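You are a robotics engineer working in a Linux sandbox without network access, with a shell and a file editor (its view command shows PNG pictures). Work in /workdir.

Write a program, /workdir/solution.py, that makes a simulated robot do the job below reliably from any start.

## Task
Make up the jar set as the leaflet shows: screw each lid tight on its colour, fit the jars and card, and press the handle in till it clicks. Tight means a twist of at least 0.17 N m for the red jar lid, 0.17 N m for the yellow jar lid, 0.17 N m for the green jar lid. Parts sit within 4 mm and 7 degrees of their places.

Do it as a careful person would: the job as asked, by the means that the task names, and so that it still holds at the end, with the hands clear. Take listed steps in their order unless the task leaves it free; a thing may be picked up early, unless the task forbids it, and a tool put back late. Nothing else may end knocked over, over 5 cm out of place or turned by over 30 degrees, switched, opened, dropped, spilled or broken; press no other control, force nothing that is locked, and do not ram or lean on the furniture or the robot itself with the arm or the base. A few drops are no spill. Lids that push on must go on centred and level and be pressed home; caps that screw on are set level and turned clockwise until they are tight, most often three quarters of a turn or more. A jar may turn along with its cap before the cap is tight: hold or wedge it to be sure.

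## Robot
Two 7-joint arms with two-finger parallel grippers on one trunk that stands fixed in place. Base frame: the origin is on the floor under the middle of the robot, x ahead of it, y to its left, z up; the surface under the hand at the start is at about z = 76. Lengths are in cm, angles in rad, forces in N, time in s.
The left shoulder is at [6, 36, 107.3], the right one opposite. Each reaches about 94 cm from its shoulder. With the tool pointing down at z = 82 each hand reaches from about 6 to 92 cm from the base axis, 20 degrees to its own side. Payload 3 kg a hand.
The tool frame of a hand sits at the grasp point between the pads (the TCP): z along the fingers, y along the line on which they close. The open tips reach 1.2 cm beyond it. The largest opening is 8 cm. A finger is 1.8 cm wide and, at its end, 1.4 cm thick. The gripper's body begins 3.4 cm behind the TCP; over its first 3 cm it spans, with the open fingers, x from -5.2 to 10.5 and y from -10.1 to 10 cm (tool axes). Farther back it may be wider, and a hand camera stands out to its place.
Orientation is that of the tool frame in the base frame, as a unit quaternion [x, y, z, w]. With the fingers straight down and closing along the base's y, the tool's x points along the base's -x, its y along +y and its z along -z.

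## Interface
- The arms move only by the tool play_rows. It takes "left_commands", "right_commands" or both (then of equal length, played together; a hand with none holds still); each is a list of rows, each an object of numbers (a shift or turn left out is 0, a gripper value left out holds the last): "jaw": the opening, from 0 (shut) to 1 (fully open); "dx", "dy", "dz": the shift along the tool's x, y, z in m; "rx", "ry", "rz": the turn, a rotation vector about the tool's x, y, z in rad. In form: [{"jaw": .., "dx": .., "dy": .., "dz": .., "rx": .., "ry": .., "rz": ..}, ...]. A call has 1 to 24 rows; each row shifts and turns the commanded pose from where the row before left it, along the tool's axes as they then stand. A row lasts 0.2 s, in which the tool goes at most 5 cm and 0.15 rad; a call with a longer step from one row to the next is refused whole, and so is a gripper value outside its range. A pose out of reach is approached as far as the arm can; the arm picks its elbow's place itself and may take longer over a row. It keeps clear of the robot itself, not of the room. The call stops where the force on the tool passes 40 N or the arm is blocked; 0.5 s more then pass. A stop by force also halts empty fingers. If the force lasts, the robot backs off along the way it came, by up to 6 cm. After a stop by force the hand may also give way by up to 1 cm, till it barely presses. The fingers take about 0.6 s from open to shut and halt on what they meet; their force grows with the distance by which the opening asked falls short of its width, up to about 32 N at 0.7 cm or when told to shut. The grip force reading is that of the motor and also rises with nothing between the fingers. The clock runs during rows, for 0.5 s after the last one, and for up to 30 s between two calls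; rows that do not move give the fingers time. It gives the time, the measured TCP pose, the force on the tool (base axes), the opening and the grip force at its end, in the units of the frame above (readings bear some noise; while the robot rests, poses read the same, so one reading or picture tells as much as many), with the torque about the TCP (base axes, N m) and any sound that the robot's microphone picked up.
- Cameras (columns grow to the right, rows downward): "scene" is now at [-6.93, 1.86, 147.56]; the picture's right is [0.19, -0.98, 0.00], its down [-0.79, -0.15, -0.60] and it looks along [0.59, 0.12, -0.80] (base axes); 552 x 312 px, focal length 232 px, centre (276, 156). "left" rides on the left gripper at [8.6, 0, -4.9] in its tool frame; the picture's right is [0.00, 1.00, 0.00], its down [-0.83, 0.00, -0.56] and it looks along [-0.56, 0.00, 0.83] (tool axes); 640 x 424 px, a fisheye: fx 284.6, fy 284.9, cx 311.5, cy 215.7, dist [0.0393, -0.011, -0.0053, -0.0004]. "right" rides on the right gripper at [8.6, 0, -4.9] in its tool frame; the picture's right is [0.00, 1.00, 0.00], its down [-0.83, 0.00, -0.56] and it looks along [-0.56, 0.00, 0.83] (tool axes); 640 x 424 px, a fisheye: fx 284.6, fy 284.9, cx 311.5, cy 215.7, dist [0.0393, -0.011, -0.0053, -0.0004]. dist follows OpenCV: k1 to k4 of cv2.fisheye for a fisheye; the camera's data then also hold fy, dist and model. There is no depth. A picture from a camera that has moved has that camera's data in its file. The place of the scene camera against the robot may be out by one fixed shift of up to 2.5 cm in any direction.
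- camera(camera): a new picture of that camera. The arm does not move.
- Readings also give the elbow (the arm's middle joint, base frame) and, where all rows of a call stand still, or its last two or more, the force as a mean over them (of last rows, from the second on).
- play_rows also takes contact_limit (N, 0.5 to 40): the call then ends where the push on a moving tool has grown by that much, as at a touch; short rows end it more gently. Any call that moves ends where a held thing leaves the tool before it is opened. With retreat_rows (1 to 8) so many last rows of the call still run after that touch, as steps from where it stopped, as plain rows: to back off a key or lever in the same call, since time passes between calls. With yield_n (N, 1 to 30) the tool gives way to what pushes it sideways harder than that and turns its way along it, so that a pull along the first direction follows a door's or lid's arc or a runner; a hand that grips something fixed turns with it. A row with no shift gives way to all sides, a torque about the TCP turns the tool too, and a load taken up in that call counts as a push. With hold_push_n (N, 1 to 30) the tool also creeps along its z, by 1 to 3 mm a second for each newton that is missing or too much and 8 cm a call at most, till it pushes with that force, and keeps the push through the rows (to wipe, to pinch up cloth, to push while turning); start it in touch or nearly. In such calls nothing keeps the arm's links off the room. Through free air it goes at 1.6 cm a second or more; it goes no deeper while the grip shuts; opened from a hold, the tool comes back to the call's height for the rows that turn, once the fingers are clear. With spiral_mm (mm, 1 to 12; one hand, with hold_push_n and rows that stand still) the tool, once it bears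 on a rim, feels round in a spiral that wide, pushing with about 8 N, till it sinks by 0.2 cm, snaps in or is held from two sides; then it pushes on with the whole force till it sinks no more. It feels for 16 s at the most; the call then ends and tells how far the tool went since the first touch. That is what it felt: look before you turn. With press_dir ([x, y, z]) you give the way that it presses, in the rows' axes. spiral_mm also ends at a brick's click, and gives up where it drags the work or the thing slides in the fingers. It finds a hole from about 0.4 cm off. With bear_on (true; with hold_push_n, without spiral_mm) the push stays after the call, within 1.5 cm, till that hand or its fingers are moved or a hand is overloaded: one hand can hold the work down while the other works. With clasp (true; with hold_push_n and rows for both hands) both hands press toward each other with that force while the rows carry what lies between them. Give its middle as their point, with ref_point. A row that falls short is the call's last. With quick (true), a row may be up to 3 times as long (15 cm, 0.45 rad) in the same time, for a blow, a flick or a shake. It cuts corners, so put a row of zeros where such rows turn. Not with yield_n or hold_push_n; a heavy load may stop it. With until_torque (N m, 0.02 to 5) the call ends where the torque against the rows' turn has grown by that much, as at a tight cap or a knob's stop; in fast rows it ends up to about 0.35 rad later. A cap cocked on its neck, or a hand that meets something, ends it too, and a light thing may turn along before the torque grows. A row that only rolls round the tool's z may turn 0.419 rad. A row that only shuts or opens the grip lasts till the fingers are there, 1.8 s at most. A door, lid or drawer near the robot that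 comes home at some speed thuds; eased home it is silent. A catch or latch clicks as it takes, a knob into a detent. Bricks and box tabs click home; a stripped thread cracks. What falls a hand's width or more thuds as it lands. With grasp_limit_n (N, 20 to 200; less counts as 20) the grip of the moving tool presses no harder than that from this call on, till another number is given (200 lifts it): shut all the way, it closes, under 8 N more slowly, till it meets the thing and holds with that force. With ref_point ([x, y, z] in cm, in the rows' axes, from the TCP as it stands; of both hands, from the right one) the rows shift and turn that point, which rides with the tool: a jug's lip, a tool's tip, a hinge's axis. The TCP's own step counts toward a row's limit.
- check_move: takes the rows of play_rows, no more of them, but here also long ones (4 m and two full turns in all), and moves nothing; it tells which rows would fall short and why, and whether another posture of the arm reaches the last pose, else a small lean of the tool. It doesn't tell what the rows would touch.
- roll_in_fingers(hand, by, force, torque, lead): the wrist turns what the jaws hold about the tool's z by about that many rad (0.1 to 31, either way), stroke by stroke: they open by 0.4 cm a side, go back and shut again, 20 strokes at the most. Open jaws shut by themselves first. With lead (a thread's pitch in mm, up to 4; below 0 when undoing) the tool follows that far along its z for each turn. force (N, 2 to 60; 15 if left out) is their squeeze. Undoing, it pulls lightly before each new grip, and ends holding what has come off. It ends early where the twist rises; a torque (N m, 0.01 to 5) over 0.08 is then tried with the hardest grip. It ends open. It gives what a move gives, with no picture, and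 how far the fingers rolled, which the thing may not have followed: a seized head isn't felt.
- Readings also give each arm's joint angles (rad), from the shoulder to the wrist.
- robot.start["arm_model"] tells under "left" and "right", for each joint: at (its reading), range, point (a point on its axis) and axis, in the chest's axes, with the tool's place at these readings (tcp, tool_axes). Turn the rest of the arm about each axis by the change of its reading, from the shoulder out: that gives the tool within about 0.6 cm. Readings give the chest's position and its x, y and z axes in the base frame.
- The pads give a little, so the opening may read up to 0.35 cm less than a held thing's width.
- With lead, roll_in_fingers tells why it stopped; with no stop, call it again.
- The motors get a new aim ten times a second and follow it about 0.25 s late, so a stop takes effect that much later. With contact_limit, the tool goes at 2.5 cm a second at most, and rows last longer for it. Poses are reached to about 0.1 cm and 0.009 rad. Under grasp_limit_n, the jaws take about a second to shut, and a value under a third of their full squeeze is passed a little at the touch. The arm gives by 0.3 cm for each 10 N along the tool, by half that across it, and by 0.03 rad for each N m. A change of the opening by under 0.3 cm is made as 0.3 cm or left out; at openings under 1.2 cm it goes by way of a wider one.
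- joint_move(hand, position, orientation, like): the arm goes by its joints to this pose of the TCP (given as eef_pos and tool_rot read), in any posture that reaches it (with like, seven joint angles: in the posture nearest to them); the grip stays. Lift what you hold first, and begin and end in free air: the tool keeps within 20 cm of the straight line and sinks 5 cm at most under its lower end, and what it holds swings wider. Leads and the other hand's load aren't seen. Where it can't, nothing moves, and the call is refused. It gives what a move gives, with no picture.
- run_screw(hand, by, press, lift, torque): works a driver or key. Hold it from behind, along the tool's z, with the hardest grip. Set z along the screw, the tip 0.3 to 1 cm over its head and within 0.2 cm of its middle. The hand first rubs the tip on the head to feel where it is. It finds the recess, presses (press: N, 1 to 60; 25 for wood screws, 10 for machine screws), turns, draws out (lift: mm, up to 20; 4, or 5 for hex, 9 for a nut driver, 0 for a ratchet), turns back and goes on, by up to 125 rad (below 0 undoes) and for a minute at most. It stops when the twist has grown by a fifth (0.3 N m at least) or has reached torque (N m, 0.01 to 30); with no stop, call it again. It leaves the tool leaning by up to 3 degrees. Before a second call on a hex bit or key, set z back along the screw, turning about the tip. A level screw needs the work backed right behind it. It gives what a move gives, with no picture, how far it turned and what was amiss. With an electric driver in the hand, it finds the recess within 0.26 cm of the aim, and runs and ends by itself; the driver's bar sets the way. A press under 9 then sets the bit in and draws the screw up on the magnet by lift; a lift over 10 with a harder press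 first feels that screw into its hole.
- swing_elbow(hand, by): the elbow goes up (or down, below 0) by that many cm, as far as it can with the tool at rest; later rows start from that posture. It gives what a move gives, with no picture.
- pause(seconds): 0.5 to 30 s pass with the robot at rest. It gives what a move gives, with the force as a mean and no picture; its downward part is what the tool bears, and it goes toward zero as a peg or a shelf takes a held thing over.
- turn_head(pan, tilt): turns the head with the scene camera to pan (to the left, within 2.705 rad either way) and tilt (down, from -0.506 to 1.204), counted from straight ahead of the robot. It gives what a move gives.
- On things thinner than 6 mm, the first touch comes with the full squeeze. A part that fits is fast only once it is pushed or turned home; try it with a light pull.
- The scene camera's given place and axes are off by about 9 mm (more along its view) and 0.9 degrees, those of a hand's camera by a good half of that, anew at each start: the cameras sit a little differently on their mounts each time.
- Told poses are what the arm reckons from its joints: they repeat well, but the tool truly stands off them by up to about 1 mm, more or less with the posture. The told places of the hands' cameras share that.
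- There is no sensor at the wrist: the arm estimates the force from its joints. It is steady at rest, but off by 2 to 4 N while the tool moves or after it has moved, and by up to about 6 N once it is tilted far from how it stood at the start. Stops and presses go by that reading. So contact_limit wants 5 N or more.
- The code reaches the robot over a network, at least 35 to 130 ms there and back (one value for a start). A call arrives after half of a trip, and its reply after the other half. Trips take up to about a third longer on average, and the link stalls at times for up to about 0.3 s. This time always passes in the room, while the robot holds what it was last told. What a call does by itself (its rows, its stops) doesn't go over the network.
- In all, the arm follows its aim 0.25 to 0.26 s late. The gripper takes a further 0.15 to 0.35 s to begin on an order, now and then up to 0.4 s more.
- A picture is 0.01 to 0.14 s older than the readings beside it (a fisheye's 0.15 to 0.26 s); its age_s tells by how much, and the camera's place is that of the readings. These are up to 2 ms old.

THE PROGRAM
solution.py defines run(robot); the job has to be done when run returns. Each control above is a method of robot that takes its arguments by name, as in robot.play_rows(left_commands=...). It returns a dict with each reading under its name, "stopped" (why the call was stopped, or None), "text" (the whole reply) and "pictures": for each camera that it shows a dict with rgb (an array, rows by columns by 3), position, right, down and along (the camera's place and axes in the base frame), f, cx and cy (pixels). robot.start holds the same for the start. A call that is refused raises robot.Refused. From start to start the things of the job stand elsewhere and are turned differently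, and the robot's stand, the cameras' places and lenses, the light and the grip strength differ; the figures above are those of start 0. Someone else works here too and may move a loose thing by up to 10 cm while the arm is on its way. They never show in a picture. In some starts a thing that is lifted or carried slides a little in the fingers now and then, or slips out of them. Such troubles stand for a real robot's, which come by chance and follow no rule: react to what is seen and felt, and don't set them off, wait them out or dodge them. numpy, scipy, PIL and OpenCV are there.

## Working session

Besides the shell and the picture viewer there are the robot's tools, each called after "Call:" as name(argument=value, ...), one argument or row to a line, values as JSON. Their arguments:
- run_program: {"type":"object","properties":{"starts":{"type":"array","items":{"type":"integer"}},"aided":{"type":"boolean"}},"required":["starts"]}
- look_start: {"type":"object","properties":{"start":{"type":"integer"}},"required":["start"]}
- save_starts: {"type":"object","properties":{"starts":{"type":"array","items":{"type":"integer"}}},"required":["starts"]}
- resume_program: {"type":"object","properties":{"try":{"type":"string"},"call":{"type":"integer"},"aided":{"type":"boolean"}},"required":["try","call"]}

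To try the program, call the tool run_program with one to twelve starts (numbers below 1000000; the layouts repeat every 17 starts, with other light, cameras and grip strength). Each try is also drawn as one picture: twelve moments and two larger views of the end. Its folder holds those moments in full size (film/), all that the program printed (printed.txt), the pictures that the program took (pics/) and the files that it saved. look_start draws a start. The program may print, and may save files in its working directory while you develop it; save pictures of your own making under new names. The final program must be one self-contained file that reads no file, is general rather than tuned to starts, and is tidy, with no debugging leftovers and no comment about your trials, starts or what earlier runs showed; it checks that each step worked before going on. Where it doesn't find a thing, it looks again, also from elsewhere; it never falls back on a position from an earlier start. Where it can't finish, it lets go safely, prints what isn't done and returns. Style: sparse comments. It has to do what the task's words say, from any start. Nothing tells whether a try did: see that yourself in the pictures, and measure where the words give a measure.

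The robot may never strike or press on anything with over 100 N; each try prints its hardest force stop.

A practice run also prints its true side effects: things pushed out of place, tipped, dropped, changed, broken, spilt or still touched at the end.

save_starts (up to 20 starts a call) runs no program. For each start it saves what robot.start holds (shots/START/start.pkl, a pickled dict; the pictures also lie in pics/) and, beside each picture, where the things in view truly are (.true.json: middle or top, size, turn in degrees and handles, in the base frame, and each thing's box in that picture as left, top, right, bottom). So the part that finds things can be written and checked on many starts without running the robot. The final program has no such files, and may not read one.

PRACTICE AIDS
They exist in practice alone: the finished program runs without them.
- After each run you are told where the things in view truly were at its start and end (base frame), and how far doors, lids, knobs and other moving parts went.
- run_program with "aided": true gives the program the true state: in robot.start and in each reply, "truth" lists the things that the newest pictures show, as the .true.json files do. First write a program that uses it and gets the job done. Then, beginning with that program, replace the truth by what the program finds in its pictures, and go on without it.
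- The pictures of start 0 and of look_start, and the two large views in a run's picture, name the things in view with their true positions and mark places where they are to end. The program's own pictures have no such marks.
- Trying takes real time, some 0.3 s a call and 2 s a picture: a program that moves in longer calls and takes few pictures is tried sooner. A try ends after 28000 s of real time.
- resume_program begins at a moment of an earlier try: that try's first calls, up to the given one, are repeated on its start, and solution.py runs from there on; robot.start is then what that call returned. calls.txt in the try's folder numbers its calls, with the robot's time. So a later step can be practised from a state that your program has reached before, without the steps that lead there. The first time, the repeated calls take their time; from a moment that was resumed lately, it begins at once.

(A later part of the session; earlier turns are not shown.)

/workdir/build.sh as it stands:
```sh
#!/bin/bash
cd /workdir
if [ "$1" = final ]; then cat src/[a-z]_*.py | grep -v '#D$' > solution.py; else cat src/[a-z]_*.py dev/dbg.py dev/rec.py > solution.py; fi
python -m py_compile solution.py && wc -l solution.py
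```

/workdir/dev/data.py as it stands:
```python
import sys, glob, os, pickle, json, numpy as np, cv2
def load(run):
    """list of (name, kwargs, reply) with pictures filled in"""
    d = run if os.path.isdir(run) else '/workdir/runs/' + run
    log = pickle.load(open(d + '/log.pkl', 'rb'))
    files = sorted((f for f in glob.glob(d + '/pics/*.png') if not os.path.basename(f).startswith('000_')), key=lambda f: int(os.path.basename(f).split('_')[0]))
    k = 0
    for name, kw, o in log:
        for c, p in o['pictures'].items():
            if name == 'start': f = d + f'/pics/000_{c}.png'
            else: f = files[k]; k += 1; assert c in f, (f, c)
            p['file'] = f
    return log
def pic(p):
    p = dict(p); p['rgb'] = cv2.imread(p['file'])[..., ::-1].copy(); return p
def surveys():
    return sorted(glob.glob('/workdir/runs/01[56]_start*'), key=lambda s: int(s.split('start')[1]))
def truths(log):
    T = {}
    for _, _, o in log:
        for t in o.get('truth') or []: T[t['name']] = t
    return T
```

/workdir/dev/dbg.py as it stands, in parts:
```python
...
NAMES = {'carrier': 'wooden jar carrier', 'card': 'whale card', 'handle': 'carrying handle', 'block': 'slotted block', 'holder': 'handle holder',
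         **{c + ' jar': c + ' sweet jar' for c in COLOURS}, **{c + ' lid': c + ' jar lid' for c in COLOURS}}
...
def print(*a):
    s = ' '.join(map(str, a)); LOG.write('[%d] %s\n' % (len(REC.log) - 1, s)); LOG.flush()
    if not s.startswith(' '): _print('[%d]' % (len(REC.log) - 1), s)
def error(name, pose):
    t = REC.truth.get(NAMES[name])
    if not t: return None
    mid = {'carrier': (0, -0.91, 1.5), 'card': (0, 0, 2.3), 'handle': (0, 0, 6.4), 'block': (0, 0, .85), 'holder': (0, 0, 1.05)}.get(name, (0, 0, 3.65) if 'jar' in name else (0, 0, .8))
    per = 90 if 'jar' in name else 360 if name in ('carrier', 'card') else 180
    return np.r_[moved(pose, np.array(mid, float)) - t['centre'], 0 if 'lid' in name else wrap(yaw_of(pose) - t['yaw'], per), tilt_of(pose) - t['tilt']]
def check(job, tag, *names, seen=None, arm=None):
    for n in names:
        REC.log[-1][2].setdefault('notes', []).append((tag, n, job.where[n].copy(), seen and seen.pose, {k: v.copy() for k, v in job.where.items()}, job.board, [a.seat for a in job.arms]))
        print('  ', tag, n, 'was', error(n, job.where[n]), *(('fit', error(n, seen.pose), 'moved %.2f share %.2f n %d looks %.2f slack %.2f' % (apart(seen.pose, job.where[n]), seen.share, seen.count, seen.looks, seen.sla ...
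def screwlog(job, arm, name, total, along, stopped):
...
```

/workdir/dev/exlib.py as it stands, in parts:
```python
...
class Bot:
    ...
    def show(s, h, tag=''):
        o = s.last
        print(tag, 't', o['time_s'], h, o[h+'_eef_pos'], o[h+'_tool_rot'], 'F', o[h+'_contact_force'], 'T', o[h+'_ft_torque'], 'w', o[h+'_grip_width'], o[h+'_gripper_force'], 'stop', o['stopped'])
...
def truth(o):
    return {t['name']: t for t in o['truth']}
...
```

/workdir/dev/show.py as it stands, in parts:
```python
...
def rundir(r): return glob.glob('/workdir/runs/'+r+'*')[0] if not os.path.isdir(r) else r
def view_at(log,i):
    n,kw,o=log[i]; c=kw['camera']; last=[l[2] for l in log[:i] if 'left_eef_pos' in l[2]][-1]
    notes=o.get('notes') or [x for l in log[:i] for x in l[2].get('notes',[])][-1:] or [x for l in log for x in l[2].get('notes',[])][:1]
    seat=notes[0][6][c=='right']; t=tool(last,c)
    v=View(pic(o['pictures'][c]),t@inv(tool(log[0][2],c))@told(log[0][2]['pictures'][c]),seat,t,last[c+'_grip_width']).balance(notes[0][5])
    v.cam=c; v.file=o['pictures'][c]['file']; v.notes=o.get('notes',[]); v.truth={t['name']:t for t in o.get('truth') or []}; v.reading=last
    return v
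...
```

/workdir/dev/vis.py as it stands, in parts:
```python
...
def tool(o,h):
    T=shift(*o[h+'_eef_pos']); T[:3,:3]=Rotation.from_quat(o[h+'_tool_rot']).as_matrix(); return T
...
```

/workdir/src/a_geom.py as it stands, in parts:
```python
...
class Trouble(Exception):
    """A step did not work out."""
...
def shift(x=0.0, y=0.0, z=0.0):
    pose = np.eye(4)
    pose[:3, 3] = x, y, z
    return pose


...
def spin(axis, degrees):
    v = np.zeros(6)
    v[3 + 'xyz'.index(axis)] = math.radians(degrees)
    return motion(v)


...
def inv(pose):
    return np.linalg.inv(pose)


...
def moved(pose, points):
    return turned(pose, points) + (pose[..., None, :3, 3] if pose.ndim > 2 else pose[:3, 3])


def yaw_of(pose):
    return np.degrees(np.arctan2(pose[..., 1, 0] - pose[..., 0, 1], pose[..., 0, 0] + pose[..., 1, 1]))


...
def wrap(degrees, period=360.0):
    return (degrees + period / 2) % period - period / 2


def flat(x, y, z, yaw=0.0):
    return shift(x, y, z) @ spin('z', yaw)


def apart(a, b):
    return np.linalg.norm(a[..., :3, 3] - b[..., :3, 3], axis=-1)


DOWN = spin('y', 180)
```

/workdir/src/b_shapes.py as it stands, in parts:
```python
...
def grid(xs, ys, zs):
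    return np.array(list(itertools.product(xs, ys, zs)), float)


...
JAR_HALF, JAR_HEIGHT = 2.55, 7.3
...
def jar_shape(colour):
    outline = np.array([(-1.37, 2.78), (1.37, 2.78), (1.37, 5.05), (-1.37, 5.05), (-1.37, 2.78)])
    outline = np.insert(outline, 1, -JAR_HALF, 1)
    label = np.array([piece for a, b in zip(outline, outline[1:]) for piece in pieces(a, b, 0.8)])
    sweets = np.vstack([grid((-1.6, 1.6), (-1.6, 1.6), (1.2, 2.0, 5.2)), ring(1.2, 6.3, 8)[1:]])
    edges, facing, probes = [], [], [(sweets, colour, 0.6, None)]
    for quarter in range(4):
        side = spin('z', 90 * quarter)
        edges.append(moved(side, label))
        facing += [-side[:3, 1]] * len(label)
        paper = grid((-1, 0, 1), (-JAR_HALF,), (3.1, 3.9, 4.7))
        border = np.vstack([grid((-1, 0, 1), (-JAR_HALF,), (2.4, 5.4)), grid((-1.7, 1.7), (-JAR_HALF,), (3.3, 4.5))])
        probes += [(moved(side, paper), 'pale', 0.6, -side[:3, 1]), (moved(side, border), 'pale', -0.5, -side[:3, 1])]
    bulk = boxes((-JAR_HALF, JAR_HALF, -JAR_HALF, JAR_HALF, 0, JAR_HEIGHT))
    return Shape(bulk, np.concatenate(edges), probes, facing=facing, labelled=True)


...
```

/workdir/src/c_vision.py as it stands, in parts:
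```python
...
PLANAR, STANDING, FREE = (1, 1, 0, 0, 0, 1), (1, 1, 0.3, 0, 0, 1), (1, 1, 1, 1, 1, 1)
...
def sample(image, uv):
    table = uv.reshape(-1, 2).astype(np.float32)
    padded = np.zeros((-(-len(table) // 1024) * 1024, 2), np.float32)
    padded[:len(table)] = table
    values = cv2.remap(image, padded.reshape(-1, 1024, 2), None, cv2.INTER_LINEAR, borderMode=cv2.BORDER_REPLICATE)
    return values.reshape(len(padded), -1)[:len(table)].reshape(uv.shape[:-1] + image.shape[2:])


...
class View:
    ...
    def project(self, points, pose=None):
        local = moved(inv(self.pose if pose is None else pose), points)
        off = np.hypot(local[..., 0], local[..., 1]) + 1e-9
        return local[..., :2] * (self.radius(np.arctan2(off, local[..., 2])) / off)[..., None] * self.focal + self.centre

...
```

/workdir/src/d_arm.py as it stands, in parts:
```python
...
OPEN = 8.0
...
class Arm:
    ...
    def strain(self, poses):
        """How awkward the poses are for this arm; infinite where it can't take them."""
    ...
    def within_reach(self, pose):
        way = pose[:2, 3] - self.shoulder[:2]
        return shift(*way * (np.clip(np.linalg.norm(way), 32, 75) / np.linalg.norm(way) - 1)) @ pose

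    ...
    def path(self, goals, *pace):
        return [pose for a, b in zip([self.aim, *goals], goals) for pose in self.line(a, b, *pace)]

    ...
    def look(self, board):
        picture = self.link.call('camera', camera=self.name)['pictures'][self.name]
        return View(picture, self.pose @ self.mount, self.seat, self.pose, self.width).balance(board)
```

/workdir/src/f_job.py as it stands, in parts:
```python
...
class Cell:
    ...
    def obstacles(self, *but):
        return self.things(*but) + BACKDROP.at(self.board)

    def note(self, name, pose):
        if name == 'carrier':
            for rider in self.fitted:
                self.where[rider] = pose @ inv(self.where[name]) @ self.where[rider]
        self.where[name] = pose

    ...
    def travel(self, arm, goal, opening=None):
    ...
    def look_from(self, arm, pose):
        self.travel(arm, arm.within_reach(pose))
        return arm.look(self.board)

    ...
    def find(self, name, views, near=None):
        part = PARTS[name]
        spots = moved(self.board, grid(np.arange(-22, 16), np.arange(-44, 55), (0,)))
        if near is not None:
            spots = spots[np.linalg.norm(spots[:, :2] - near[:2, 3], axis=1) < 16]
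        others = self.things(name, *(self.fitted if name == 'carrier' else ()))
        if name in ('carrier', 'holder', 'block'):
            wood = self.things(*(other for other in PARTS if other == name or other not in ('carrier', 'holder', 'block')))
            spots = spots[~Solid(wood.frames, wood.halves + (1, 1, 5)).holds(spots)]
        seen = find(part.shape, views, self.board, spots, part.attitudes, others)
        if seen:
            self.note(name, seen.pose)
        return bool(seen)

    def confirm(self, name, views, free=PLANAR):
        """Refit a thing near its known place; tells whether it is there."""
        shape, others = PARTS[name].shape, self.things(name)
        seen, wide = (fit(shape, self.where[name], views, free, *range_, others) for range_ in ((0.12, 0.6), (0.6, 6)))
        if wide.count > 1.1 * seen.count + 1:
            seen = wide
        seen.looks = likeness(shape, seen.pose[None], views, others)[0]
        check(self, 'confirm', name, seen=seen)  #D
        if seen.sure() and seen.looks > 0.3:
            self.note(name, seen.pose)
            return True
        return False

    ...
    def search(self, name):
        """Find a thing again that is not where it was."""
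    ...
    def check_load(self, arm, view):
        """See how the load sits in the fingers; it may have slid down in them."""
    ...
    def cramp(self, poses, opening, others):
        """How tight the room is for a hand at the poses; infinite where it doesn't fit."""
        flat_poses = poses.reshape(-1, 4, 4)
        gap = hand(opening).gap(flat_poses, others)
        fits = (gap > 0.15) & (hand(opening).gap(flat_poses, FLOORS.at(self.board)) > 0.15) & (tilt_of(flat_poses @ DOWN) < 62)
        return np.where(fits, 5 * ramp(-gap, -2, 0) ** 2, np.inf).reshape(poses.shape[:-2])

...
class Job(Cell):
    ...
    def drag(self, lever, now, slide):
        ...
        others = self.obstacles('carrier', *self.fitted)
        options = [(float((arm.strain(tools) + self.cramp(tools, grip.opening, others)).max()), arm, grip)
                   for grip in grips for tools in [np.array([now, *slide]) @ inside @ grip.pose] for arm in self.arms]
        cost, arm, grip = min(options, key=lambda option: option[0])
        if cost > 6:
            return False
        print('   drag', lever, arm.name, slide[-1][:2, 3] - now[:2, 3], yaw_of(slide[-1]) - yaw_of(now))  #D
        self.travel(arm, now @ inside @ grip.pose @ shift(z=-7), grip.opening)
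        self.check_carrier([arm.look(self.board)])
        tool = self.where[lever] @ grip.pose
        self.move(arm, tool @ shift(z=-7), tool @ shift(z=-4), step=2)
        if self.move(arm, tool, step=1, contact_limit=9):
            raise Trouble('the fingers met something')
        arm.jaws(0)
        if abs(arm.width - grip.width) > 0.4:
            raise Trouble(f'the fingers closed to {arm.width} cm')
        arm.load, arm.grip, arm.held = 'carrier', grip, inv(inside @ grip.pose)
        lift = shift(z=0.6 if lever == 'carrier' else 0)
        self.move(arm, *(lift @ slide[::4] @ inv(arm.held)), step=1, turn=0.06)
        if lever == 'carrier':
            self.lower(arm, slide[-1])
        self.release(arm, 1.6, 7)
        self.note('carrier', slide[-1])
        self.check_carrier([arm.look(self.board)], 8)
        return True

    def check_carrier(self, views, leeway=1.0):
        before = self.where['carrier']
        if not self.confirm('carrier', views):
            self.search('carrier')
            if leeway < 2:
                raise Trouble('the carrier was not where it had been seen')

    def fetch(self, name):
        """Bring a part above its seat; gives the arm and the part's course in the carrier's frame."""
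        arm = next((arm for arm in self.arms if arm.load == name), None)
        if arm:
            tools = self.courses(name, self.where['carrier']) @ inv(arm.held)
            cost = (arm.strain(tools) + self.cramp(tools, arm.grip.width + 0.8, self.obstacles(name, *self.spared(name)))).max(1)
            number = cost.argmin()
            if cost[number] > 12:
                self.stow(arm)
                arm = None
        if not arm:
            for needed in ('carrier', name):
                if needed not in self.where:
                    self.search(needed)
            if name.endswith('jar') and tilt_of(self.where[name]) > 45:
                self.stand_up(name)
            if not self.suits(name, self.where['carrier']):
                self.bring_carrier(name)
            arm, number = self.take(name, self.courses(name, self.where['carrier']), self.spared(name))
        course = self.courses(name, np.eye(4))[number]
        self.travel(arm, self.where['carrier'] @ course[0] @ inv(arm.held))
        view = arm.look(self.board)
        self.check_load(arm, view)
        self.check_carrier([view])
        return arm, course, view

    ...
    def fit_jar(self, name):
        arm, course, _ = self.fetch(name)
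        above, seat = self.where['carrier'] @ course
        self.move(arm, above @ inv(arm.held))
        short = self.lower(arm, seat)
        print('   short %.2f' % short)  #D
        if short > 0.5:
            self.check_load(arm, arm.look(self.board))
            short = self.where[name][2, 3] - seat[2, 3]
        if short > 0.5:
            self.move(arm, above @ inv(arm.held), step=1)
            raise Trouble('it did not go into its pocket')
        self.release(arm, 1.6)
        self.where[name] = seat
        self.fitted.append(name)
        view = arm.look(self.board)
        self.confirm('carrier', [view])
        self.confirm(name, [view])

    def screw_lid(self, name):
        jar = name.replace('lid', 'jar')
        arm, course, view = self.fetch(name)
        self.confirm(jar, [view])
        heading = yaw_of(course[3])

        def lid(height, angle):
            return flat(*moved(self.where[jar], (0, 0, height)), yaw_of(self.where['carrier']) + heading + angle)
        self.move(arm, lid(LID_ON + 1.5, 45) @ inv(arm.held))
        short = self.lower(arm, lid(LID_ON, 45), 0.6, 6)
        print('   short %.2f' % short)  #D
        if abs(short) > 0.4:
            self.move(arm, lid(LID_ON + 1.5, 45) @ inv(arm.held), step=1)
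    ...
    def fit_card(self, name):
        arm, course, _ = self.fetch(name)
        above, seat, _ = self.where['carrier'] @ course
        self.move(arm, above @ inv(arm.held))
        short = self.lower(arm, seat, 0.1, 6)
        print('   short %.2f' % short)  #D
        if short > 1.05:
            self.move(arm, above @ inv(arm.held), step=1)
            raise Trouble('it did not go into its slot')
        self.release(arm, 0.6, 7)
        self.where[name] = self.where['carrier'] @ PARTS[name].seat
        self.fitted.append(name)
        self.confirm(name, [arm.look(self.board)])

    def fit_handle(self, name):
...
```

Call:
run_program(
  starts=[12],
  aided=true,
)

```text
start 12: the program ran to its end; ended at 306 s after 193 calls; force stops 0; side effects: jar green is still touched; picture: runs/020_start12/film.png
truly, at the start (base frame, cm): wooden jar carrier middle [57.8, 3.4, 78.4], turned -90.0 degrees; red sweet jar middle [45.4, 37.8, 80.5], turned -172.0 degrees; yellow sweet jar middle [59.7, 22.3, 80.5], turned 63.0 degrees; green sweet jar middle [42.0, 30.3, 80.5], turned 81.0 degrees; whale card middle [64.2, -17.6, 79.7], turned -90.0 degrees; red jar lid middle [52.1, -21.4, 77.7], turned -160.0 degrees; yellow jar lid middle [41.6, -12.5, 77.7], turned 92.0 degrees; green jar lid middle [46.3, -1.9, 77.7], turned 96.0 degrees; carrying handle middle [55.7, -29.1, 83.8], turned 0.0 degrees; handle holder middle [55.7, -29.1, 77.9], turned 0.0 degrees; beige work board middle [54.7, 3.4, 76.4], turned -90.0 degrees; slotted block middle [64.2, -17.6, 77.7], turned -90.0 degrees; leaflet middle [82.3, 2.9, 89.3], turned -87.0 degrees; gift with a red bow middle [81.0, 35.7, 85.9], turned -89.0 degrees; maroon gift middle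 [81.1, 35.9, 79.2], turned -90.0 degrees; gift tag middle [97.0, -28.0, 76.0], turned -99.0 degrees
truly, at the end (base frame, cm): wooden jar carrier middle [57.8, 3.7, 78.4], turned -90.0 degrees; red sweet jar middle [58.7, 10.3, 81.3], turned 180.0 degrees; yellow sweet jar middle [58.8, 3.8, 81.3], turned 90.0 degrees; green sweet jar middle [45.3, 11.6, 80.5], turned 120.0 degrees; whale card middle [64.2, -17.6, 79.7], turned -90.0 degrees; red jar lid middle [52.1, -21.4, 77.7], turned -160.0 degrees; yellow jar lid middle [41.6, -12.5, 77.7], turned 92.0 degrees; green jar lid middle [46.3, -1.9, 77.7], turned 96.0 degrees; carrying handle middle [55.7, -29.1, 83.8], turned 0.0 degrees; beige work board middle [54.7, 3.4, 76.4], turned -90.0 degrees; slotted block middle [64.2, -17.6, 77.7], turned -90.0 degrees; leaflet middle [82.3, 2.9, 89.3], turned -87.0 degrees; handle holder middle [55.7, -29.1, 77.9], turned 0.0 degrees; gift with a red bow middle [81.0, 35.7, 85.9], turned -89.0 degrees; maroon gift middle [81.1, 35.9, 79.2], turned -90.0 degrees
[40] red jar: it slipped from the fingers
[108] green jar: the carrier was not where it had been seen
[121] green jar: the carrier was not where it had been seen
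[150] green jar: the carrier was not where it had been seen
[163] green jar: the carrier was not where it had been seen
[192] green jar: the carrier was not where it had been seen
[192] Not done: the green jar and what follows it.
[193] The left hand is not clear: it slipped from the fingers
```

```bash
cd /workdir; grep -v ' found ' runs/020_start12/debug.txt | cut -c1-170 | head -24; python dev/show.py 020 2 1 86 92 98 111
```

```text
[32]    way red jar left 1.1 grip 0 twist -38 -19
[35]    confirm red jar was [ 0.01  0.09 -0.02  1.28  0.  ] fit [ 0.02 -0.05 -0.02  1.27  0.  ] moved 0.14 share 1.00 n 12 looks 0.94 slack 0.04
[39]    load red jar was [-0.08 -0.05 -0.02  1.27  0.  ] fit [-0.05 -0.13 -0.03  1.41  0.3 ] moved 0.08 share 0.75 n 9 looks 0.00 slack 0.12
[40] red jar: it slipped from the fingers
[53]    refound red jar was [-0.02  0.03  0.06  2.41  0.  ]
[54]    way red jar left 0.8 grip 0 twist -37 -19
[57]    confirm red jar was [-0.02  0.03  0.06  2.41  0.  ] fit [0.01 0.03 0.06 0.46 0.  ] moved 0.03 share 0.92 n 11 looks 0.94 slack 0.06
[61]    load red jar was [0.01 0.03 0.06 0.46 0.  ] fit [ 0.04 -0.18 -0.12  0.52  1.27] moved 0.22 share 1.00 n 12 looks 0.00 slack 0.10
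[64]    load red jar was [-0.02 -0.23 -0.15  0.33 -0.75] fit [-0.02 -0.24 -0.22  0.33 -0.26] moved 0.08 share 1.00 n 12 looks 0.00 slack 0.10
[64]    confirm carrier was [-0.05  0.   -0.02 -0.13  0.  ] fit [-0.07  0.07 -0.02 -0.42  0.  ] moved 0.06 share 0.67 n 20 looks 0.68 slack 0.04
[66]    short -0.18
[70]    confirm carrier was [-0.07 -0.03 -0.02 -0.42  0.  ] fit [-0.    0.17 -0.02 -0.13  0.  ] moved 0.22 share 0.65 n 32 looks 0.71 slack 0.02
[70]    confirm red jar was [ 0.02  0.12  0.03 -0.13  0.  ] fit [ 0.01  0.03  0.03 -0.11  0.  ] moved 0.08 share 0.83 n 10 looks 0.98 slack 0.06
[71]    way yellow jar left 1.0 grip 0 twist -58 -14
[74]    confirm yellow jar was [-0.    0.02 -0.01 -0.37  0.  ] fit [-0.03  0.   -0.01 -0.32  0.  ] moved 0.04 share 0.92 n 11 looks 0.97 slack 0.04
[78]    load yellow jar was [-0.03  0.   -0.11 -0.32  0.  ] fit [-0.09 -0.17 -0.15 -0.32  0.89] moved 0.13 share 1.00 n 12 looks 0.00 slack 0.10
[81]    load yellow jar was [-0.01 -0.24  0.27 -0.32 -0.81] fit [ 0.04 -0.26 -0.16 -0.32 -0.75] moved 0.44 share 0.92 n 11 looks 0.00 slack 0.11
[81]    confirm carrier was [-0.    0.17 -0.02 -0.13  0.  ] fit [ 0.04  0.12 -0.02 -0.21  0.  ] moved 0.07 share 1.00 n 9 looks 0.34 slack 0.09
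[83]    short -0.13
[87]    confirm carrier was [ 0.04 -0.08 -0.02 -0.21  0.  ] fit [-0.02  0.11 -0.02 -0.05  0.  ] moved 0.20 share 0.86 n 12 looks 0.73 slack 0.03
[87]    confirm yellow jar was [-0.11  0.01  0.03 -0.05  0.  ] fit [-0.11  0.01  0.03 -0.05  0.  ] moved 0.00 share 0.00 n 0 looks 0.53 slack inf
[88]    way green jar left 1.0 grip 0 twist -44 -9
[91]    confirm green jar was [-0.01  0.07 -0.    0.8   0.  ] fit [ 0.    0.01 -0.    0.73  0.  ] moved 0.06 share 1.00 n 12 looks 0.83 slack 0.04
[95]    load green jar was [ 0.    0.01 -0.    0.73  0.  ] fit [-0.04 -0.21 -0.14  0.73  1.02] moved 0.21 share 1.00 n 12 looks 0.00 slack 0.10
```

View /workdir/tmp/a.png

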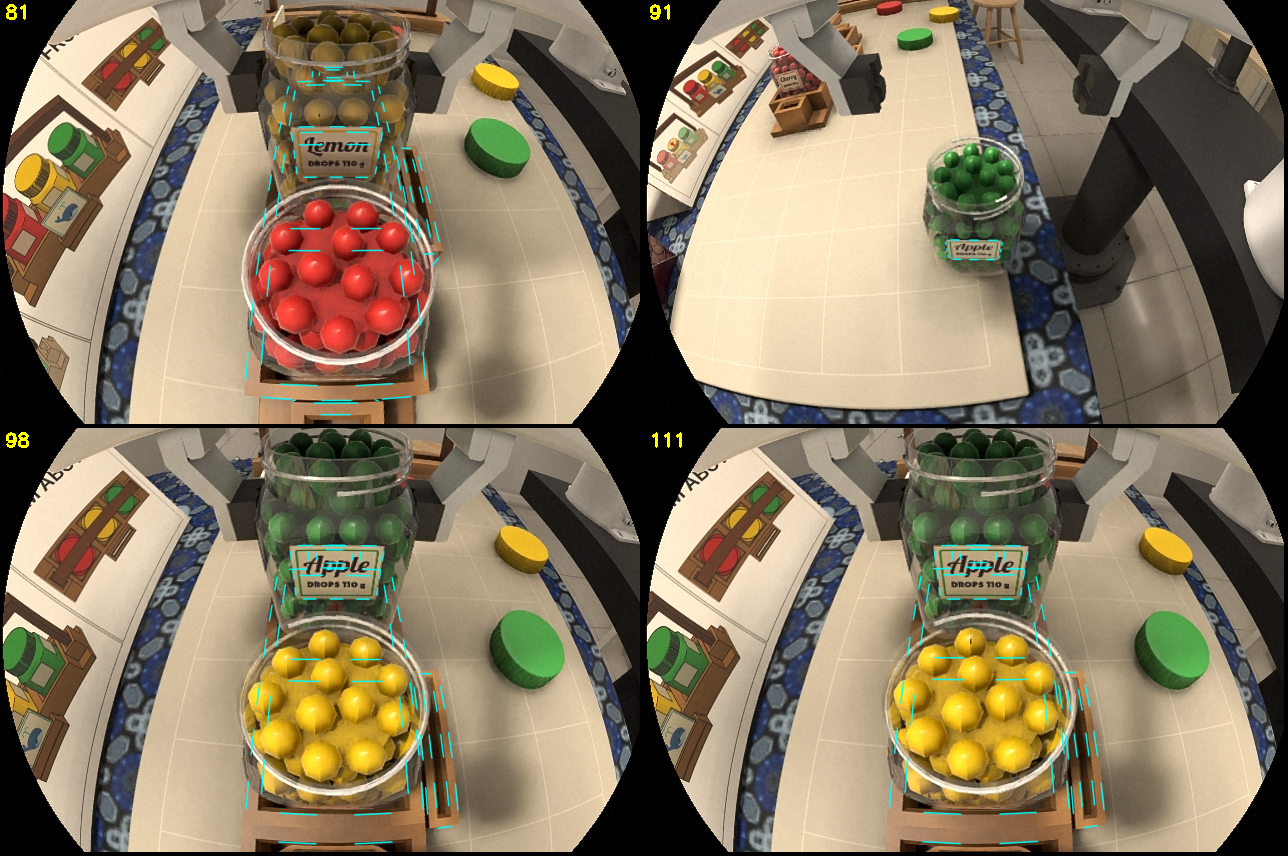

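```bash
cd /workdir; grep -E 'confirm carrier|load green' runs/020_start12/debug.txt | cut -c1-170 | sed -n '7,30p'; cat > dev/calls.py <<'E'
import sys; sys.path.insert(0,'/workdir/dev')
from data import *
log=load(glob.glob('/workdir/runs/'+sys.argv[1]+'*')[0])
for i in range(int(sys.argv[2]),min(int(sys.argv[3])+1,len(log))):
    n,kw,o=log[i]; h=[k for k in kw if k.endswith('commands')]; h=h[0].split('_')[0] if h else ''
    if n=='play_rows': print(i,h,len(kw[h+'_commands']),{k:v for k,v in kw.items() if 'comm' not in k},'t',o['time_s'],o[h+'_eef_pos'],'F',o[h+'_contact_force'],'w',o[h+'_grip_width'],(o['stopped'] or '')[:90],*[l for l in o['text'].split('\n') if l.startswith('heard')])
    elif n=='check_move': print(i,n,o['text'][:300])
    else: print(i,n,kw)
E
python dev/calls.py 020 38 42;python dev/calls.py 020 193 194; grep -n "left the tool" runs/005_start0/printed.txt | cut -c1-250 | head -2
```

```text
[98]    confirm carrier was [-0.02  0.11 -0.02 -0.05  0.  ] fit [-0.02  0.11 -0.02 -0.05  0.  ] moved 0.00 share 0.00 n 0 looks 0.52 slack inf
[111]    load green jar was [ 0.09 -0.17 -0.2   0.08 -1.86] fit [ 0.04 -0.21 -0.24  0.16 -1.95] moved 0.07 share 1.00 n 12 looks 0.00 slack 0.10
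[111]    confirm carrier was [ 0.    0.08 -0.    0.13  0.  ] fit [ 0.    0.08 -0.    0.13  0.  ] moved 0.00 share 0.00 n 0 looks 0.52 slack inf
[124]    load green jar was [ 0.12 -0.24  1.23 -0.49 -0.82] fit [ 0.11 -0.23 -0.24 -0.49 -0.85] moved 1.47 share 1.00 n 12 looks 0.00 slack 0.11
[137]    load green jar was [ 0.05 -0.11 -0.22 -0.16  0.45] fit [ 0.09 -0.15 -0.14 -0.41  0.87] moved 0.09 share 1.00 n 12 looks 0.00 slack 0.10
[140]    load green jar was [ 0.   -0.18 -0.2  -0.16 -0.66] fit [-0.01 -0.21 -0.2  -0.16 -0.51] moved 0.01 share 1.00 n 12 looks 0.00 slack 0.10
[140]    confirm carrier was [0.02 0.04 0.1  0.12 0.  ] fit [0.02 0.04 0.1  0.12 0.  ] moved 0.00 share 0.00 n 0 looks 0.52 slack inf
[153]    load green jar was [ 0.07 -0.23 -0.15 -0.35 -0.52] fit [ 0.05 -0.25 -0.16 -0.35 -0.57] moved 0.03 share 1.00 n 12 looks 0.00 slack 0.10
[153]    confirm carrier was [0.   0.08 0.02 0.13 0.  ] fit [0.   0.08 0.02 0.13 0.  ] moved 0.00 share 0.00 n 0 looks 0.51 slack inf
[166]    load green jar was [ 0.16 -0.25 -0.17  0.66 -0.59] fit [ 0.17 -0.23 -0.21  0.09 -0.69] moved 0.04 share 1.00 n 12 looks 0.00 slack 0.10
[179]    load green jar was [ 0.04 -0.09 -0.14  0.1   0.27] fit [ 0.12 -0.21 -0.15  0.26  0.94] moved 0.08 share 1.00 n 12 looks 0.00 slack 0.10
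[182]    load green jar was [ 0.02 -0.22 -0.22  0.   -0.83] fit [-0.01 -0.23 -0.26  0.16 -0.7 ] moved 0.06 share 1.00 n 12 looks 0.00 slack 0.10
[182]    confirm carrier was [0.03 0.08 0.1  0.08 0.  ] fit [0.03 0.08 0.1  0.08 0.  ] moved 0.00 share 0.00 n 0 looks 0.51 slack inf
38 left 1 {} t 74.4 [45.42, 37.83, 81.81] F [0.0, 1.3, -0.1] w 5.08 
39 camera {'camera': 'left'}
40 left 14 {} t 76.0 [47.83, 32.87, 90.82] F [1.4, -0.6, 1.3] w 2.2 stopped in row 5 (left hand): the held thing left the tool; the commanded pose is now the 
41 pause {'seconds': 0.5}
42 left 1 {} t 78.2 [47.86, 32.83, 90.84] F [1.3, -0.3, 0.2] w 2.99 
193 left 16 {} t 306.3 [44.55, 12.59, 85.44] F [1.4, -0.2, 0.8] w 3.54 stopped in row 16 (left hand): the held thing left the tool; the commanded pose is now the heard: thud
3:STOPPED stopped in row 4 (left hand): the held thing left the tool; the commanded pose is now the measured one
4: t 13.6 left [52.33, 28.0, 86.96] [-0.595, 0.804, -0.002, 0.002] F [0.6, 0.4, 1.1] T [-0.03, 0.16, 0.01] w 4.05 0.1 stop stopped in row 4 (left hand): the held thing left the tool; the commanded pose is now the measured one
```

```bash
cd /workdir; cat > tmp/t8.py <<'E'
import sys; sys.path.insert(0,'dev')
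from show import *
R={}
for run in sys.argv[1:]:
  log=load(rundir(run))
  for i,(n,kw,o) in enumerate(log):
    if n!='camera' or not o.get('notes'): continue
    v=None
    for tag,name,was,seen,*_ in o['notes']:
        if 'jar' not in name or tag not in('load','confirm'): continue
        v=v or view_at(log,i); t=v.truth.get(NAMES[name])
        if not t or t['tilt']: continue
        P=flat(*t['centre'],t['yaw'])@shift(z=-3.65)
        q=max(range(4),key=lambda q:-(P@spin('z',90*q))[:3,1]@(v.eye-P[:3,3])); P=P@spin('z',90*q)
        if tag=='load': P=shift(*v.tool[:3,1]*((v.tool[:3,3]-P[:3,3])@v.tool[:3,1]))@P
        out=[]
        for (c,d,a) in (((-1.37,3.9),(-1,0),(0,.8)),((1.37,3.9),(1,0),(0,.8)),((0,2.78),(0,-1),(1,0)),((0,5.05),(0,1),(1,0))):
            s=np.linspace(-.35,.35,71); pts=np.array(c)+s[:,None,None]*np.array(d)+np.linspace(-1,1,15)[None,:,None]*np.array(a)
            pr=(sample(v.rgb,v.project(moved(P,np.insert(pts,1,-2.55,-1).reshape(-1,3)))).reshape(71,15,3).mean(1))@(.2,.3,.9)
            out.append(s[np.argmin(np.gradient(pr))])
        R.setdefault((tag,run),[]).append(out)
for k,a in R.items(): a=np.array(a); print(k,len(a),'half',np.median(a[:,:2].mean(1))*100,'side',np.median(a[:,1]-a[:,0])*50,'bot,top',np.median(a[:,2:],0)*100,np.std(a,0)*100)
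E
python tmp/t8.py 019 020
```

```text
('confirm', '019') 2 half -2.4999999999999964 side -1.5000000000000013 bot,top [-19.   10.5] [0.  0.  6.  2.5]
('load', '019') 8 half -4.999999999999997 side -0.2500000000000002 bot,top [-18.   17.5] [1.87 2.45 2.96 1.96]
('confirm', '020') 8 half -4.499999999999998 side 1.0000000000000009 bot,top [-4.5 -0.5] [13.75  1.8  16.03  6.21]
('load', '020') 6 half -5.7499999999999964 side 2.7499999999999996 bot,top [-11.5   9. ] [2.54 1.83 2.36 2.24]
```

```bash
cd /workdir; python - <<'E'
s=open('src/b_shapes.py').read()
s=s.replace("[(-1.37, 2.78), (1.37, 2.78), (1.37, 5.05), (-1.37, 5.05), (-1.37, 2.78)])\n    outline = np.insert(outline, 1, -JAR_HALF, 1)","[(-1.32, 2.94), (1.32, 2.94), (1.32, 5.19), (-1.32, 5.19), (-1.32, 2.94)])\n    outline = np.insert(outline, 1, -2.6, 1)")
s=s.replace("(-JAR_HALF,), (3.1, 3.9, 4.7))","(-2.6,), (3.25, 4.05, 4.85))").replace("(2.4, 5.4)), grid((-1.7, 1.7), (-JAR_HALF,), (3.3, 4.5))","(2.5, 5.55)), grid((-1.7, 1.7), (-JAR_HALF,), (3.4, 4.6))")
open('src/b_shapes.py','w').write(s)

s=open('src/f_job.py').read()
s=s.replace('''        """Refit a thing near its known place; tells whether it is there."""''','''        """Refit a thing near its known place; tells whether it is there, or None if the views don't show."""''')
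s=s.replace('''            self.note(name, seen.pose)
            return True
        return False

    def look_round''','''            self.note(name, seen.pose)
            return True
        return None if seen.looks > 0.3 and (seen.share > 0.5 or seen.slack == np.inf) else False

    def look_round''')
a=s.index("    def check_carrier("); b=s.index("    def fetch(")
s=s[:a]+'''    def inspect(self, arm, tool):
        """Look at the carrier from beside the tool's pose, where hand and load hide little of it."""
        carrier = self.where['carrier']
        turn = spin('z', wrap(yaw_of(carrier) - yaw_of(tool @ DOWN), 180))
        lifted = shift(*tool[:2, 3], max(tool[2, 3] + 7, 94)) @ turn @ shift(*-tool[:3, 3]) @ tool
        poses = np.array([arm.within_reach(shift(*aside * carrier[:3, 1]) @ lifted) for aside in (-9, 9)])
        aside = np.abs((inv(carrier) @ poses)[:, 1, 3])
        cost = np.minimum(arm.strain(poses), 9) + self.cramp(poses, OPEN, self.obstacles(arm.load)) + apart(poses, arm.pose) / 9 - aside
        view = self.look_from(arm, poses[cost.argmin()])
        if not self.confirm('carrier', [view]):
            self.search('carrier')
        return view

'''+s[b:]
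s=s.replace('''        self.check_carrier([arm.look(self.board)])
        tool = self.where[lever]''','''        if self.confirm('carrier', [arm.look(self.board)]) is False:
            self.search('carrier')
            raise Trouble('the carrier was not where it had been seen')
        tool = self.where[lever]''')
s=s.replace("        self.check_carrier([arm.look(self.board)], 8)\n","        self.inspect(arm, arm.pose)\n")
s=s.replace('''        self.travel(arm, self.where['carrier'] @ course[0] @ inv(arm.held))
        view = arm.look(self.board)
        self.check_load(arm, view)
        self.check_carrier([view])
        return arm, course, view''','''        view = self.inspect(arm, self.where['carrier'] @ course[0] @ inv(arm.held))
        self.check_load(arm, view)
        if name.endswith('lid'):
            self.confirm(name.replace('lid', 'jar'), [view])
        self.travel(arm, self.where['carrier'] @ course[0] @ inv(arm.held))
        view = arm.look(self.board)
        self.check_load(arm, view)
        if self.confirm('carrier', [view]) is False:
            raise Trouble('the carrier was not where it had been seen')
        return arm, course''')
s=s.replace("arm, course, _ = self.fetch","arm, course = self.fetch").replace('''        arm, course, view = self.fetch(name)
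        self.confirm(jar, [view])
''','''        arm, course = self.fetch(name)
''')
s=s.replace('''        view = arm.look(self.board)
        self.confirm('carrier', [view])
        self.confirm(name, [view])
''','''        self.confirm(name, [self.inspect(arm, shift(z=-5) @ arm.pose)])
''')
s=s.replace('''        view = arm.look(self.board)
        self.confirm('carrier', [view])
        self.confirm(name, [view], STANDING)
''','''        self.confirm(name, [self.inspect(arm, shift(z=-5) @ arm.pose)], STANDING)
''')
s=s.replace("self.confirm(name, [arm.look(self.board)])\n","self.confirm(name, [self.inspect(arm, shift(z=-5) @ arm.pose)], STANDING)\n")
open('src/f_job.py','w').write(s)
s=open('dev/dbg.py').read()
s=s.replace("'moved %.2f share %.2f n %d looks %.2f slack %.2f' % (apart(seen.pose, job.where[n]), seen.share, seen.count, seen.looks, seen.slack)","'sh %.2f n %d lk %.2f' % (seen.share, seen.count, seen.looks)")
s=s.replace("def error(name, pose):","def error(name, pose):\n    e = error_(name, pose)\n    return e if e is None else '(%.2f %.2f %.2f %.1f %.1f)' % tuple(e)\ndef error_(name, pose):")
open('dev/dbg.py','w').write(s)
E
./build.sh; python dev/mock.py 0 | cut -c1-100
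```

```text
1424 solution.py
0 1s 230 calls red jar L 0.8 g0 -52 -21; yellow jar L 0.8 g0 28 -15; green jar L 0.9 g0 31 -9; red l
```

Call:
run_program(
  starts=[7],
  aided=true,
)

```text
start 7: the program ran to its end; ended at 776 s after 582 calls; force stops 0; side effects: none; picture: runs/021_start7/film.png
truly, at the start (base frame, cm): wooden jar carrier middle [56.2, 13.9, 78.4], turned 90.0 degrees; red sweet jar middle [52.8, 40.8, 80.5], turned -45.0 degrees; yellow sweet jar middle [38.6, 22.8, 80.1], turned -117.0 degrees; green sweet jar middle [43.2, 35.3, 80.5], turned -37.0 degrees; whale card middle [65.0, -15.0, 79.7], turned -90.0 degrees; red jar lid middle [55.6, -15.0, 77.7], turned 26.0 degrees; yellow jar lid middle [41.7, 12.3, 77.7], turned 132.0 degrees; green jar lid middle [47.2, -1.4, 77.7], turned -167.0 degrees; carrying handle middle [56.5, -26.5, 83.8], turned 0.0 degrees; handle holder middle [56.5, -26.5, 77.9], turned 0.0 degrees; slotted block middle [65.0, -15.0, 77.7], turned -90.0 degrees; beige work board middle [55.5, 6.0, 76.4], turned -90.0 degrees; leaflet middle [82.1, 2.8, 89.3], turned -92.0 degrees; gift with a red bow middle [81.0, 35.7, 85.9], turned -89.0 degrees
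truly, at the end (base frame, cm): wooden jar carrier middle [56.4, 13.2, 78.4], turned 50.0 degrees; red sweet jar middle [51.5, 8.7, 81.3], turned -128.0 degrees; yellow sweet jar middle [55.7, 13.8, 81.3], turned -135.0 degrees; green sweet jar middle [59.9, 18.9, 81.3], turned -131.0 degrees; whale card middle [59.2, 10.8, 80.0], turned 50.0 degrees; red jar lid middle [51.5, 8.7, 84.5], turned -96.0 degrees; yellow jar lid middle [55.7, 13.8, 84.5], turned 5.0 degrees; green jar lid middle [59.9, 18.9, 84.5], turned 107.0 degrees; carrying handle middle [56.4, -26.5, 83.8], turned 0.0 degrees; handle holder middle [56.5, -26.5, 77.9], turned 0.0 degrees
truly, parts that move: upper blank right front tab turns from 90 (shut) to 0 (open) degrees: -0 at the start, -0 to -0 on the way, -0 at the end; lower blank right front tab turns from 90 (shut) to 0 (open) degrees: -0 at the start, -0 to -0 on the way, -0 at the end
[117] red lid: it did not sit down on the neck
[510] handle: the carrier was not where it had been seen
[516] handle: the carrier was not where it had been seen
[541] handle: the carrier was not where it had been seen
[547] handle: the carrier was not where it had been seen
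[572] handle: the carrier was not where it had been seen
[572] Not done: the handle and what follows it.
```

```bash
cd /workdir; grep -vE ' found |screw|confirm carrier' runs/021_start7/debug.txt | cut -c1-130 | sed -e 's/    / /' | sed -n '14,62p'; grep screw runs/021_start7/debug.txt | awk 'NR<4 || $3>380 || /STOP/' | cut -c1-120
```

```text
[76] confirm yellow jar was (-0.09 -0.00 0.06 -0.1 0.0) fit (-0.03 0.01 0.06 -0.0 0.0) sh 0.96 n 23 lk 0.78
[77] way green jar left 0.8 grip 0 twist 10 -28
[80] confirm green jar was (-0.03 0.04 -0.06 0.9 0.0) fit (0.04 0.00 -0.06 0.8 0.0) sh 1.00 n 12 lk 0.67
[84] load green jar was (0.04 0.00 -0.06 0.8 0.0) fit (0.11 -0.07 -0.04 0.7 0.0) sh 1.00 n 12 lk 0.00
[87] load green jar was (-0.00 -0.13 -0.14 -0.2 0.3) fit (-0.00 -0.13 -0.17 -0.0 0.3) sh 1.00 n 12 lk 0.00
[90] load green jar was (0.05 -0.09 -0.14 -0.2 0.4) fit (0.03 -0.07 -0.15 -0.2 0.4) sh 1.00 n 12 lk 0.00
[92] short -0.16
[98] confirm green jar was (0.01 -0.06 0.06 -0.2 0.0) fit (0.00 0.00 0.06 -0.2 0.0) sh 0.96 n 23 lk 0.78
[101] way red lid right 1.2 grip 0 twist 63 48
[104] confirm red lid was (-0.05 -0.06 -0.03 0.0 0.0) fit (-0.05 0.00 -0.03 0.0 0.0) sh 0.97 n 28 lk 0.92
[108] load red lid was (-0.05 0.00 -0.03 0.0 0.0) fit (-0.03 0.06 0.02 0.0 0.4) sh 1.00 n 21 lk 0.00
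[111] load red lid was (-0.08 0.09 0.04 0.0 0.4) fit (-0.06 0.09 0.04 0.0 0.4) sh 0.76 n 16 lk 0.00
[111] confirm red jar was (-0.02 -0.04 0.06 0.3 0.0) fit (-0.02 -0.05 0.06 0.3 0.0) sh 0.90 n 19 lk 0.74
[114] load red lid was (-0.11 -0.02 -0.06 0.0 -0.7) fit (-0.07 0.00 -0.02 0.0 -0.8) sh 0.95 n 20 lk 0.00
[116] short 0.58
[117] red lid: it did not sit down on the neck
[120] load red lid was (-0.01 -0.04 -0.02 0.0 0.2) fit (-0.00 -0.01 -0.03 0.0 0.2) sh 0.81 n 17 lk 0.00
[120] confirm red jar was (0.04 -0.06 0.06 0.3 0.0) fit (0.04 -0.04 0.06 0.3 0.0) sh 0.86 n 19 lk 0.76
[123] load red lid was (-0.04 -0.05 0.10 0.0 0.1) fit (-0.08 -0.02 -0.00 0.0 0.4) sh 0.95 n 20 lk 0.00
[125] short 0.04
[222] confirm red lid was (0.00 0.02 0.06 0.0 0.0) fit (-0.04 0.03 0.06 0.0 0.0) sh 1.00 n 24 lk 0.82
[225] way yellow lid left 0.9 grip 0 twist 25 21
[228] confirm yellow lid was (-0.05 -0.02 -0.03 0.0 0.0) fit (0.01 -0.04 -0.03 0.0 0.0) sh 1.00 n 30 lk 0.89
[232] load yellow lid was (0.01 -0.04 -0.03 0.0 0.0) fit (0.04 -0.08 0.01 0.0 1.2) sh 1.00 n 23 lk 0.00
[235] load yellow lid was (-0.05 0.04 0.05 0.0 0.0) fit (-0.05 0.14 0.26 0.0 0.4) sh 0.91 n 20 lk 0.00
[235] confirm yellow jar was (0.00 0.02 0.06 -1.0 0.0) fit (-0.04 -0.01 0.06 -1.0 0.0) sh 0.75 n 15 lk 0.66
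[238] load yellow lid was (-0.00 -0.00 -0.01 0.0 0.3) fit (-0.05 0.03 0.14 0.0 0.8) sh 1.00 n 22 lk 0.00
[240] short -0.10
[334] confirm yellow lid was (0.04 0.18 0.06 0.0 0.0) fit (-0.02 0.03 0.09 0.0 0.0) sh 0.96 n 23 lk 0.84
[335] way green lid left 0.7 grip 0 twist -3 13
[338] confirm green lid was (-0.04 -0.04 -0.03 0.0 0.0) fit (0.04 -0.02 -0.03 0.0 0.0) sh 0.93 n 28 lk 0.91
[342] load green lid was (-0.06 -0.02 -0.03 0.0 0.0) fit (-0.02 -0.07 -0.00 0.0 0.7) sh 1.00 n 23 lk 0.00
[345] load green lid was (-0.06 0.01 0.01 0.0 0.3) fit (-0.06 -0.03 0.09 0.0 0.6) sh 1.00 n 22 lk 0.00
[345] confirm green jar was (0.01 0.08 0.06 -0.6 0.0) fit (-0.07 0.04 0.06 -0.3 0.0) sh 0.92 n 22 lk 0.73
[348] load green lid was (-0.02 -0.02 0.02 0.0 0.5) fit (-0.05 0.01 0.12 0.0 0.4) sh 0.95 n 21 lk 0.00
[350] short -0.08
[453] confirm green lid was (-0.07 0.01 0.06 0.0 0.0) fit (0.02 -0.06 0.07 0.0 0.0) sh 0.96 n 23 lk 0.85
[453] drag yellow jar left [ 0. -0.] -40.0
[467] way card left 2.8 grip 0 twist -4 117
[473] confirm card was (-0.05 -0.08 -0.01 0.1 0.0) fit (0.02 -0.02 -0.01 -0.1 0.0) sh 0.89 n 55 lk 0.49
[477] load card was (0.02 -0.02 -0.01 -0.1 0.0) fit (-0.02 0.02 0.03 0.2 0.4) sh 0.85 n 17 lk 0.00
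[480] load card was (0.04 0.09 -0.02 -0.0 0.0) fit (0.03 0.03 -0.02 -0.2 -0.0) sh 0.90 n 18 lk 0.00
[483] load card was (0.07 0.06 0.06 -0.5 0.0) fit (-0.03 0.06 -0.06 -0.5 0.0) sh 1.00 n 20 lk 0.00
[485] short 0.58
[491] confirm card was (-0.22 0.15 0.00 0.0 -4.0) fit (0.01 -0.07 0.03 -0.3 -4.0) sh 0.77 n 20 lk 0.73
[494] way handle right 1.3 grip 0 twist -56 -40
[500] confirm handle was (-0.07 -0.10 -0.03 -0.0 0.0) fit (0.03 -0.02 -0.03 -0.1 0.0) sh 0.96 n 64 lk 0.91
[504] load handle was (0.03 -0.02 -0.03 -0.1 0.0) fit (0.03 0.02 -0.15 0.0 0.1) sh 1.00 n 6 lk 0.00
[507] load handle was (-0.05 0.04 -0.11 0.2 0.3) fit (-0.05 0.03 -0.20 0.1 0.4) sh 1.00 n 6 lk 0.00
[128]    screw 22 along -0.0 z 85.92 F 8 T 0.10  [10.0, -91.0, 90.0] [55.3, 7.2, 85.0] 0
[131]    screw 44 along 0.0 z 85.90 F 8 T 0.04  [-13.0, -92.0, 90.0] [55.3, 7.2, 85.0] 0
[134]    screw 67 along 0.1 z 85.88 F 9 T 0.28  [-35.0, -92.0, 90.0] [55.3, 7.2, 85.0] 0
[195]    screw 382 along 0.5 z 85.84 F 2 T 0.18 STOP [10.0, -92.0, 90.0] [55.3, 7.1, 84.6] 0
[198]    screw 404 along 0.4 z 85.78 F 14 T 0.13  [-12.0, -92.0, 90.0] [55.3, 7.2, 84.6] 0
[201]    screw 426 along 0.1 z 85.77 F 15 T 0.25  [-34.0, -92.0, 90.0] [55.3, 7.2, 84.5] 0
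[204]    screw 445 along 0.0 z 85.76 F 15 T 0.35  [-53.0, -95.0, 90.0] [55.3, 7.2, 84.5] 0
[211]    screw 457 along 1.1 z 85.43 F 1 T 0.11 STOP [-64.0, -96.0, 89.0] [55.3, 7.2, 84.5] 0
[214]    screw 459 along 2.9 z 85.42 F 2 T 0.03 STOP [-64.0, -96.0, 87.0] [55.3, 7.2, 84.5] 0
[310]    screw 402 along 0.2 z 85.87 F 8 T -0.16  [97.0, -98.0, 87.0] [55.7, 13.9, 84.6] 0
[313]    screw 424 along 0.2 z 85.85 F 7 T -0.07  [75.0, -98.0, 87.0] [55.7, 13.8, 84.6] 0
[316]    screw 445 along 0.1 z 85.83 F 1 T -0.15 STOP [54.0, -98.0, 87.0] [55.7, 13.8, 84.5] 0
[323]    screw 456 along 0.3 z 85.41 F 2 T -0.05 STOP [43.0, -98.0, 87.0] [55.7, 13.9, 84.5] 0
[326]    screw 458 along 1.6 z 85.42 F 3 T -0.10 STOP [41.0, -99.0, 86.0] [55.7, 13.9, 84.5] 0
[420]    screw 399 along 0.4 z 85.81 F 9 T 0.00  [-161.0, -97.0, 86.0] [56.2, 20.4, 84.6] 0
[423]    screw 421 along 0.2 z 85.80 F 9 T -0.01  [176.0, -97.0, 86.0] [56.2, 20.4, 84.6] 0
[426]    screw 443 along 0.4 z 85.78 F 9 T 0.14  [155.0, -100.0, 86.0] [56.2, 20.5, 84.5] 0
[433]    screw 447 along -0.1 z 85.91 F 2 T -0.14 STOP [151.0, -97.0, 86.0] [56.2, 20.5, 84.6] 1
[436]    screw 452 along 0.3 z 85.89 F 1 T -0.01 STOP [146.0, -96.0, 86.0] [56.2, 20.5, 84.6] 1
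[439]    screw 459 along 0.4 z 85.90 F 1 T -0.01 STOP [139.0, -99.0, 86.0] [56.2, 20.5, 84.6] 1
[442]    screw 460 along 1.1 z 85.86 F 2 T -0.06 STOP [139.0, -99.0, 85.0] [56.2, 20.5, 84.6] 1
[445]    screw 462 along 1.8 z 85.87 F 3 T -0.12 STOP [139.0, -99.0, 84.0] [56.3, 20.5, 84.6] 1
```

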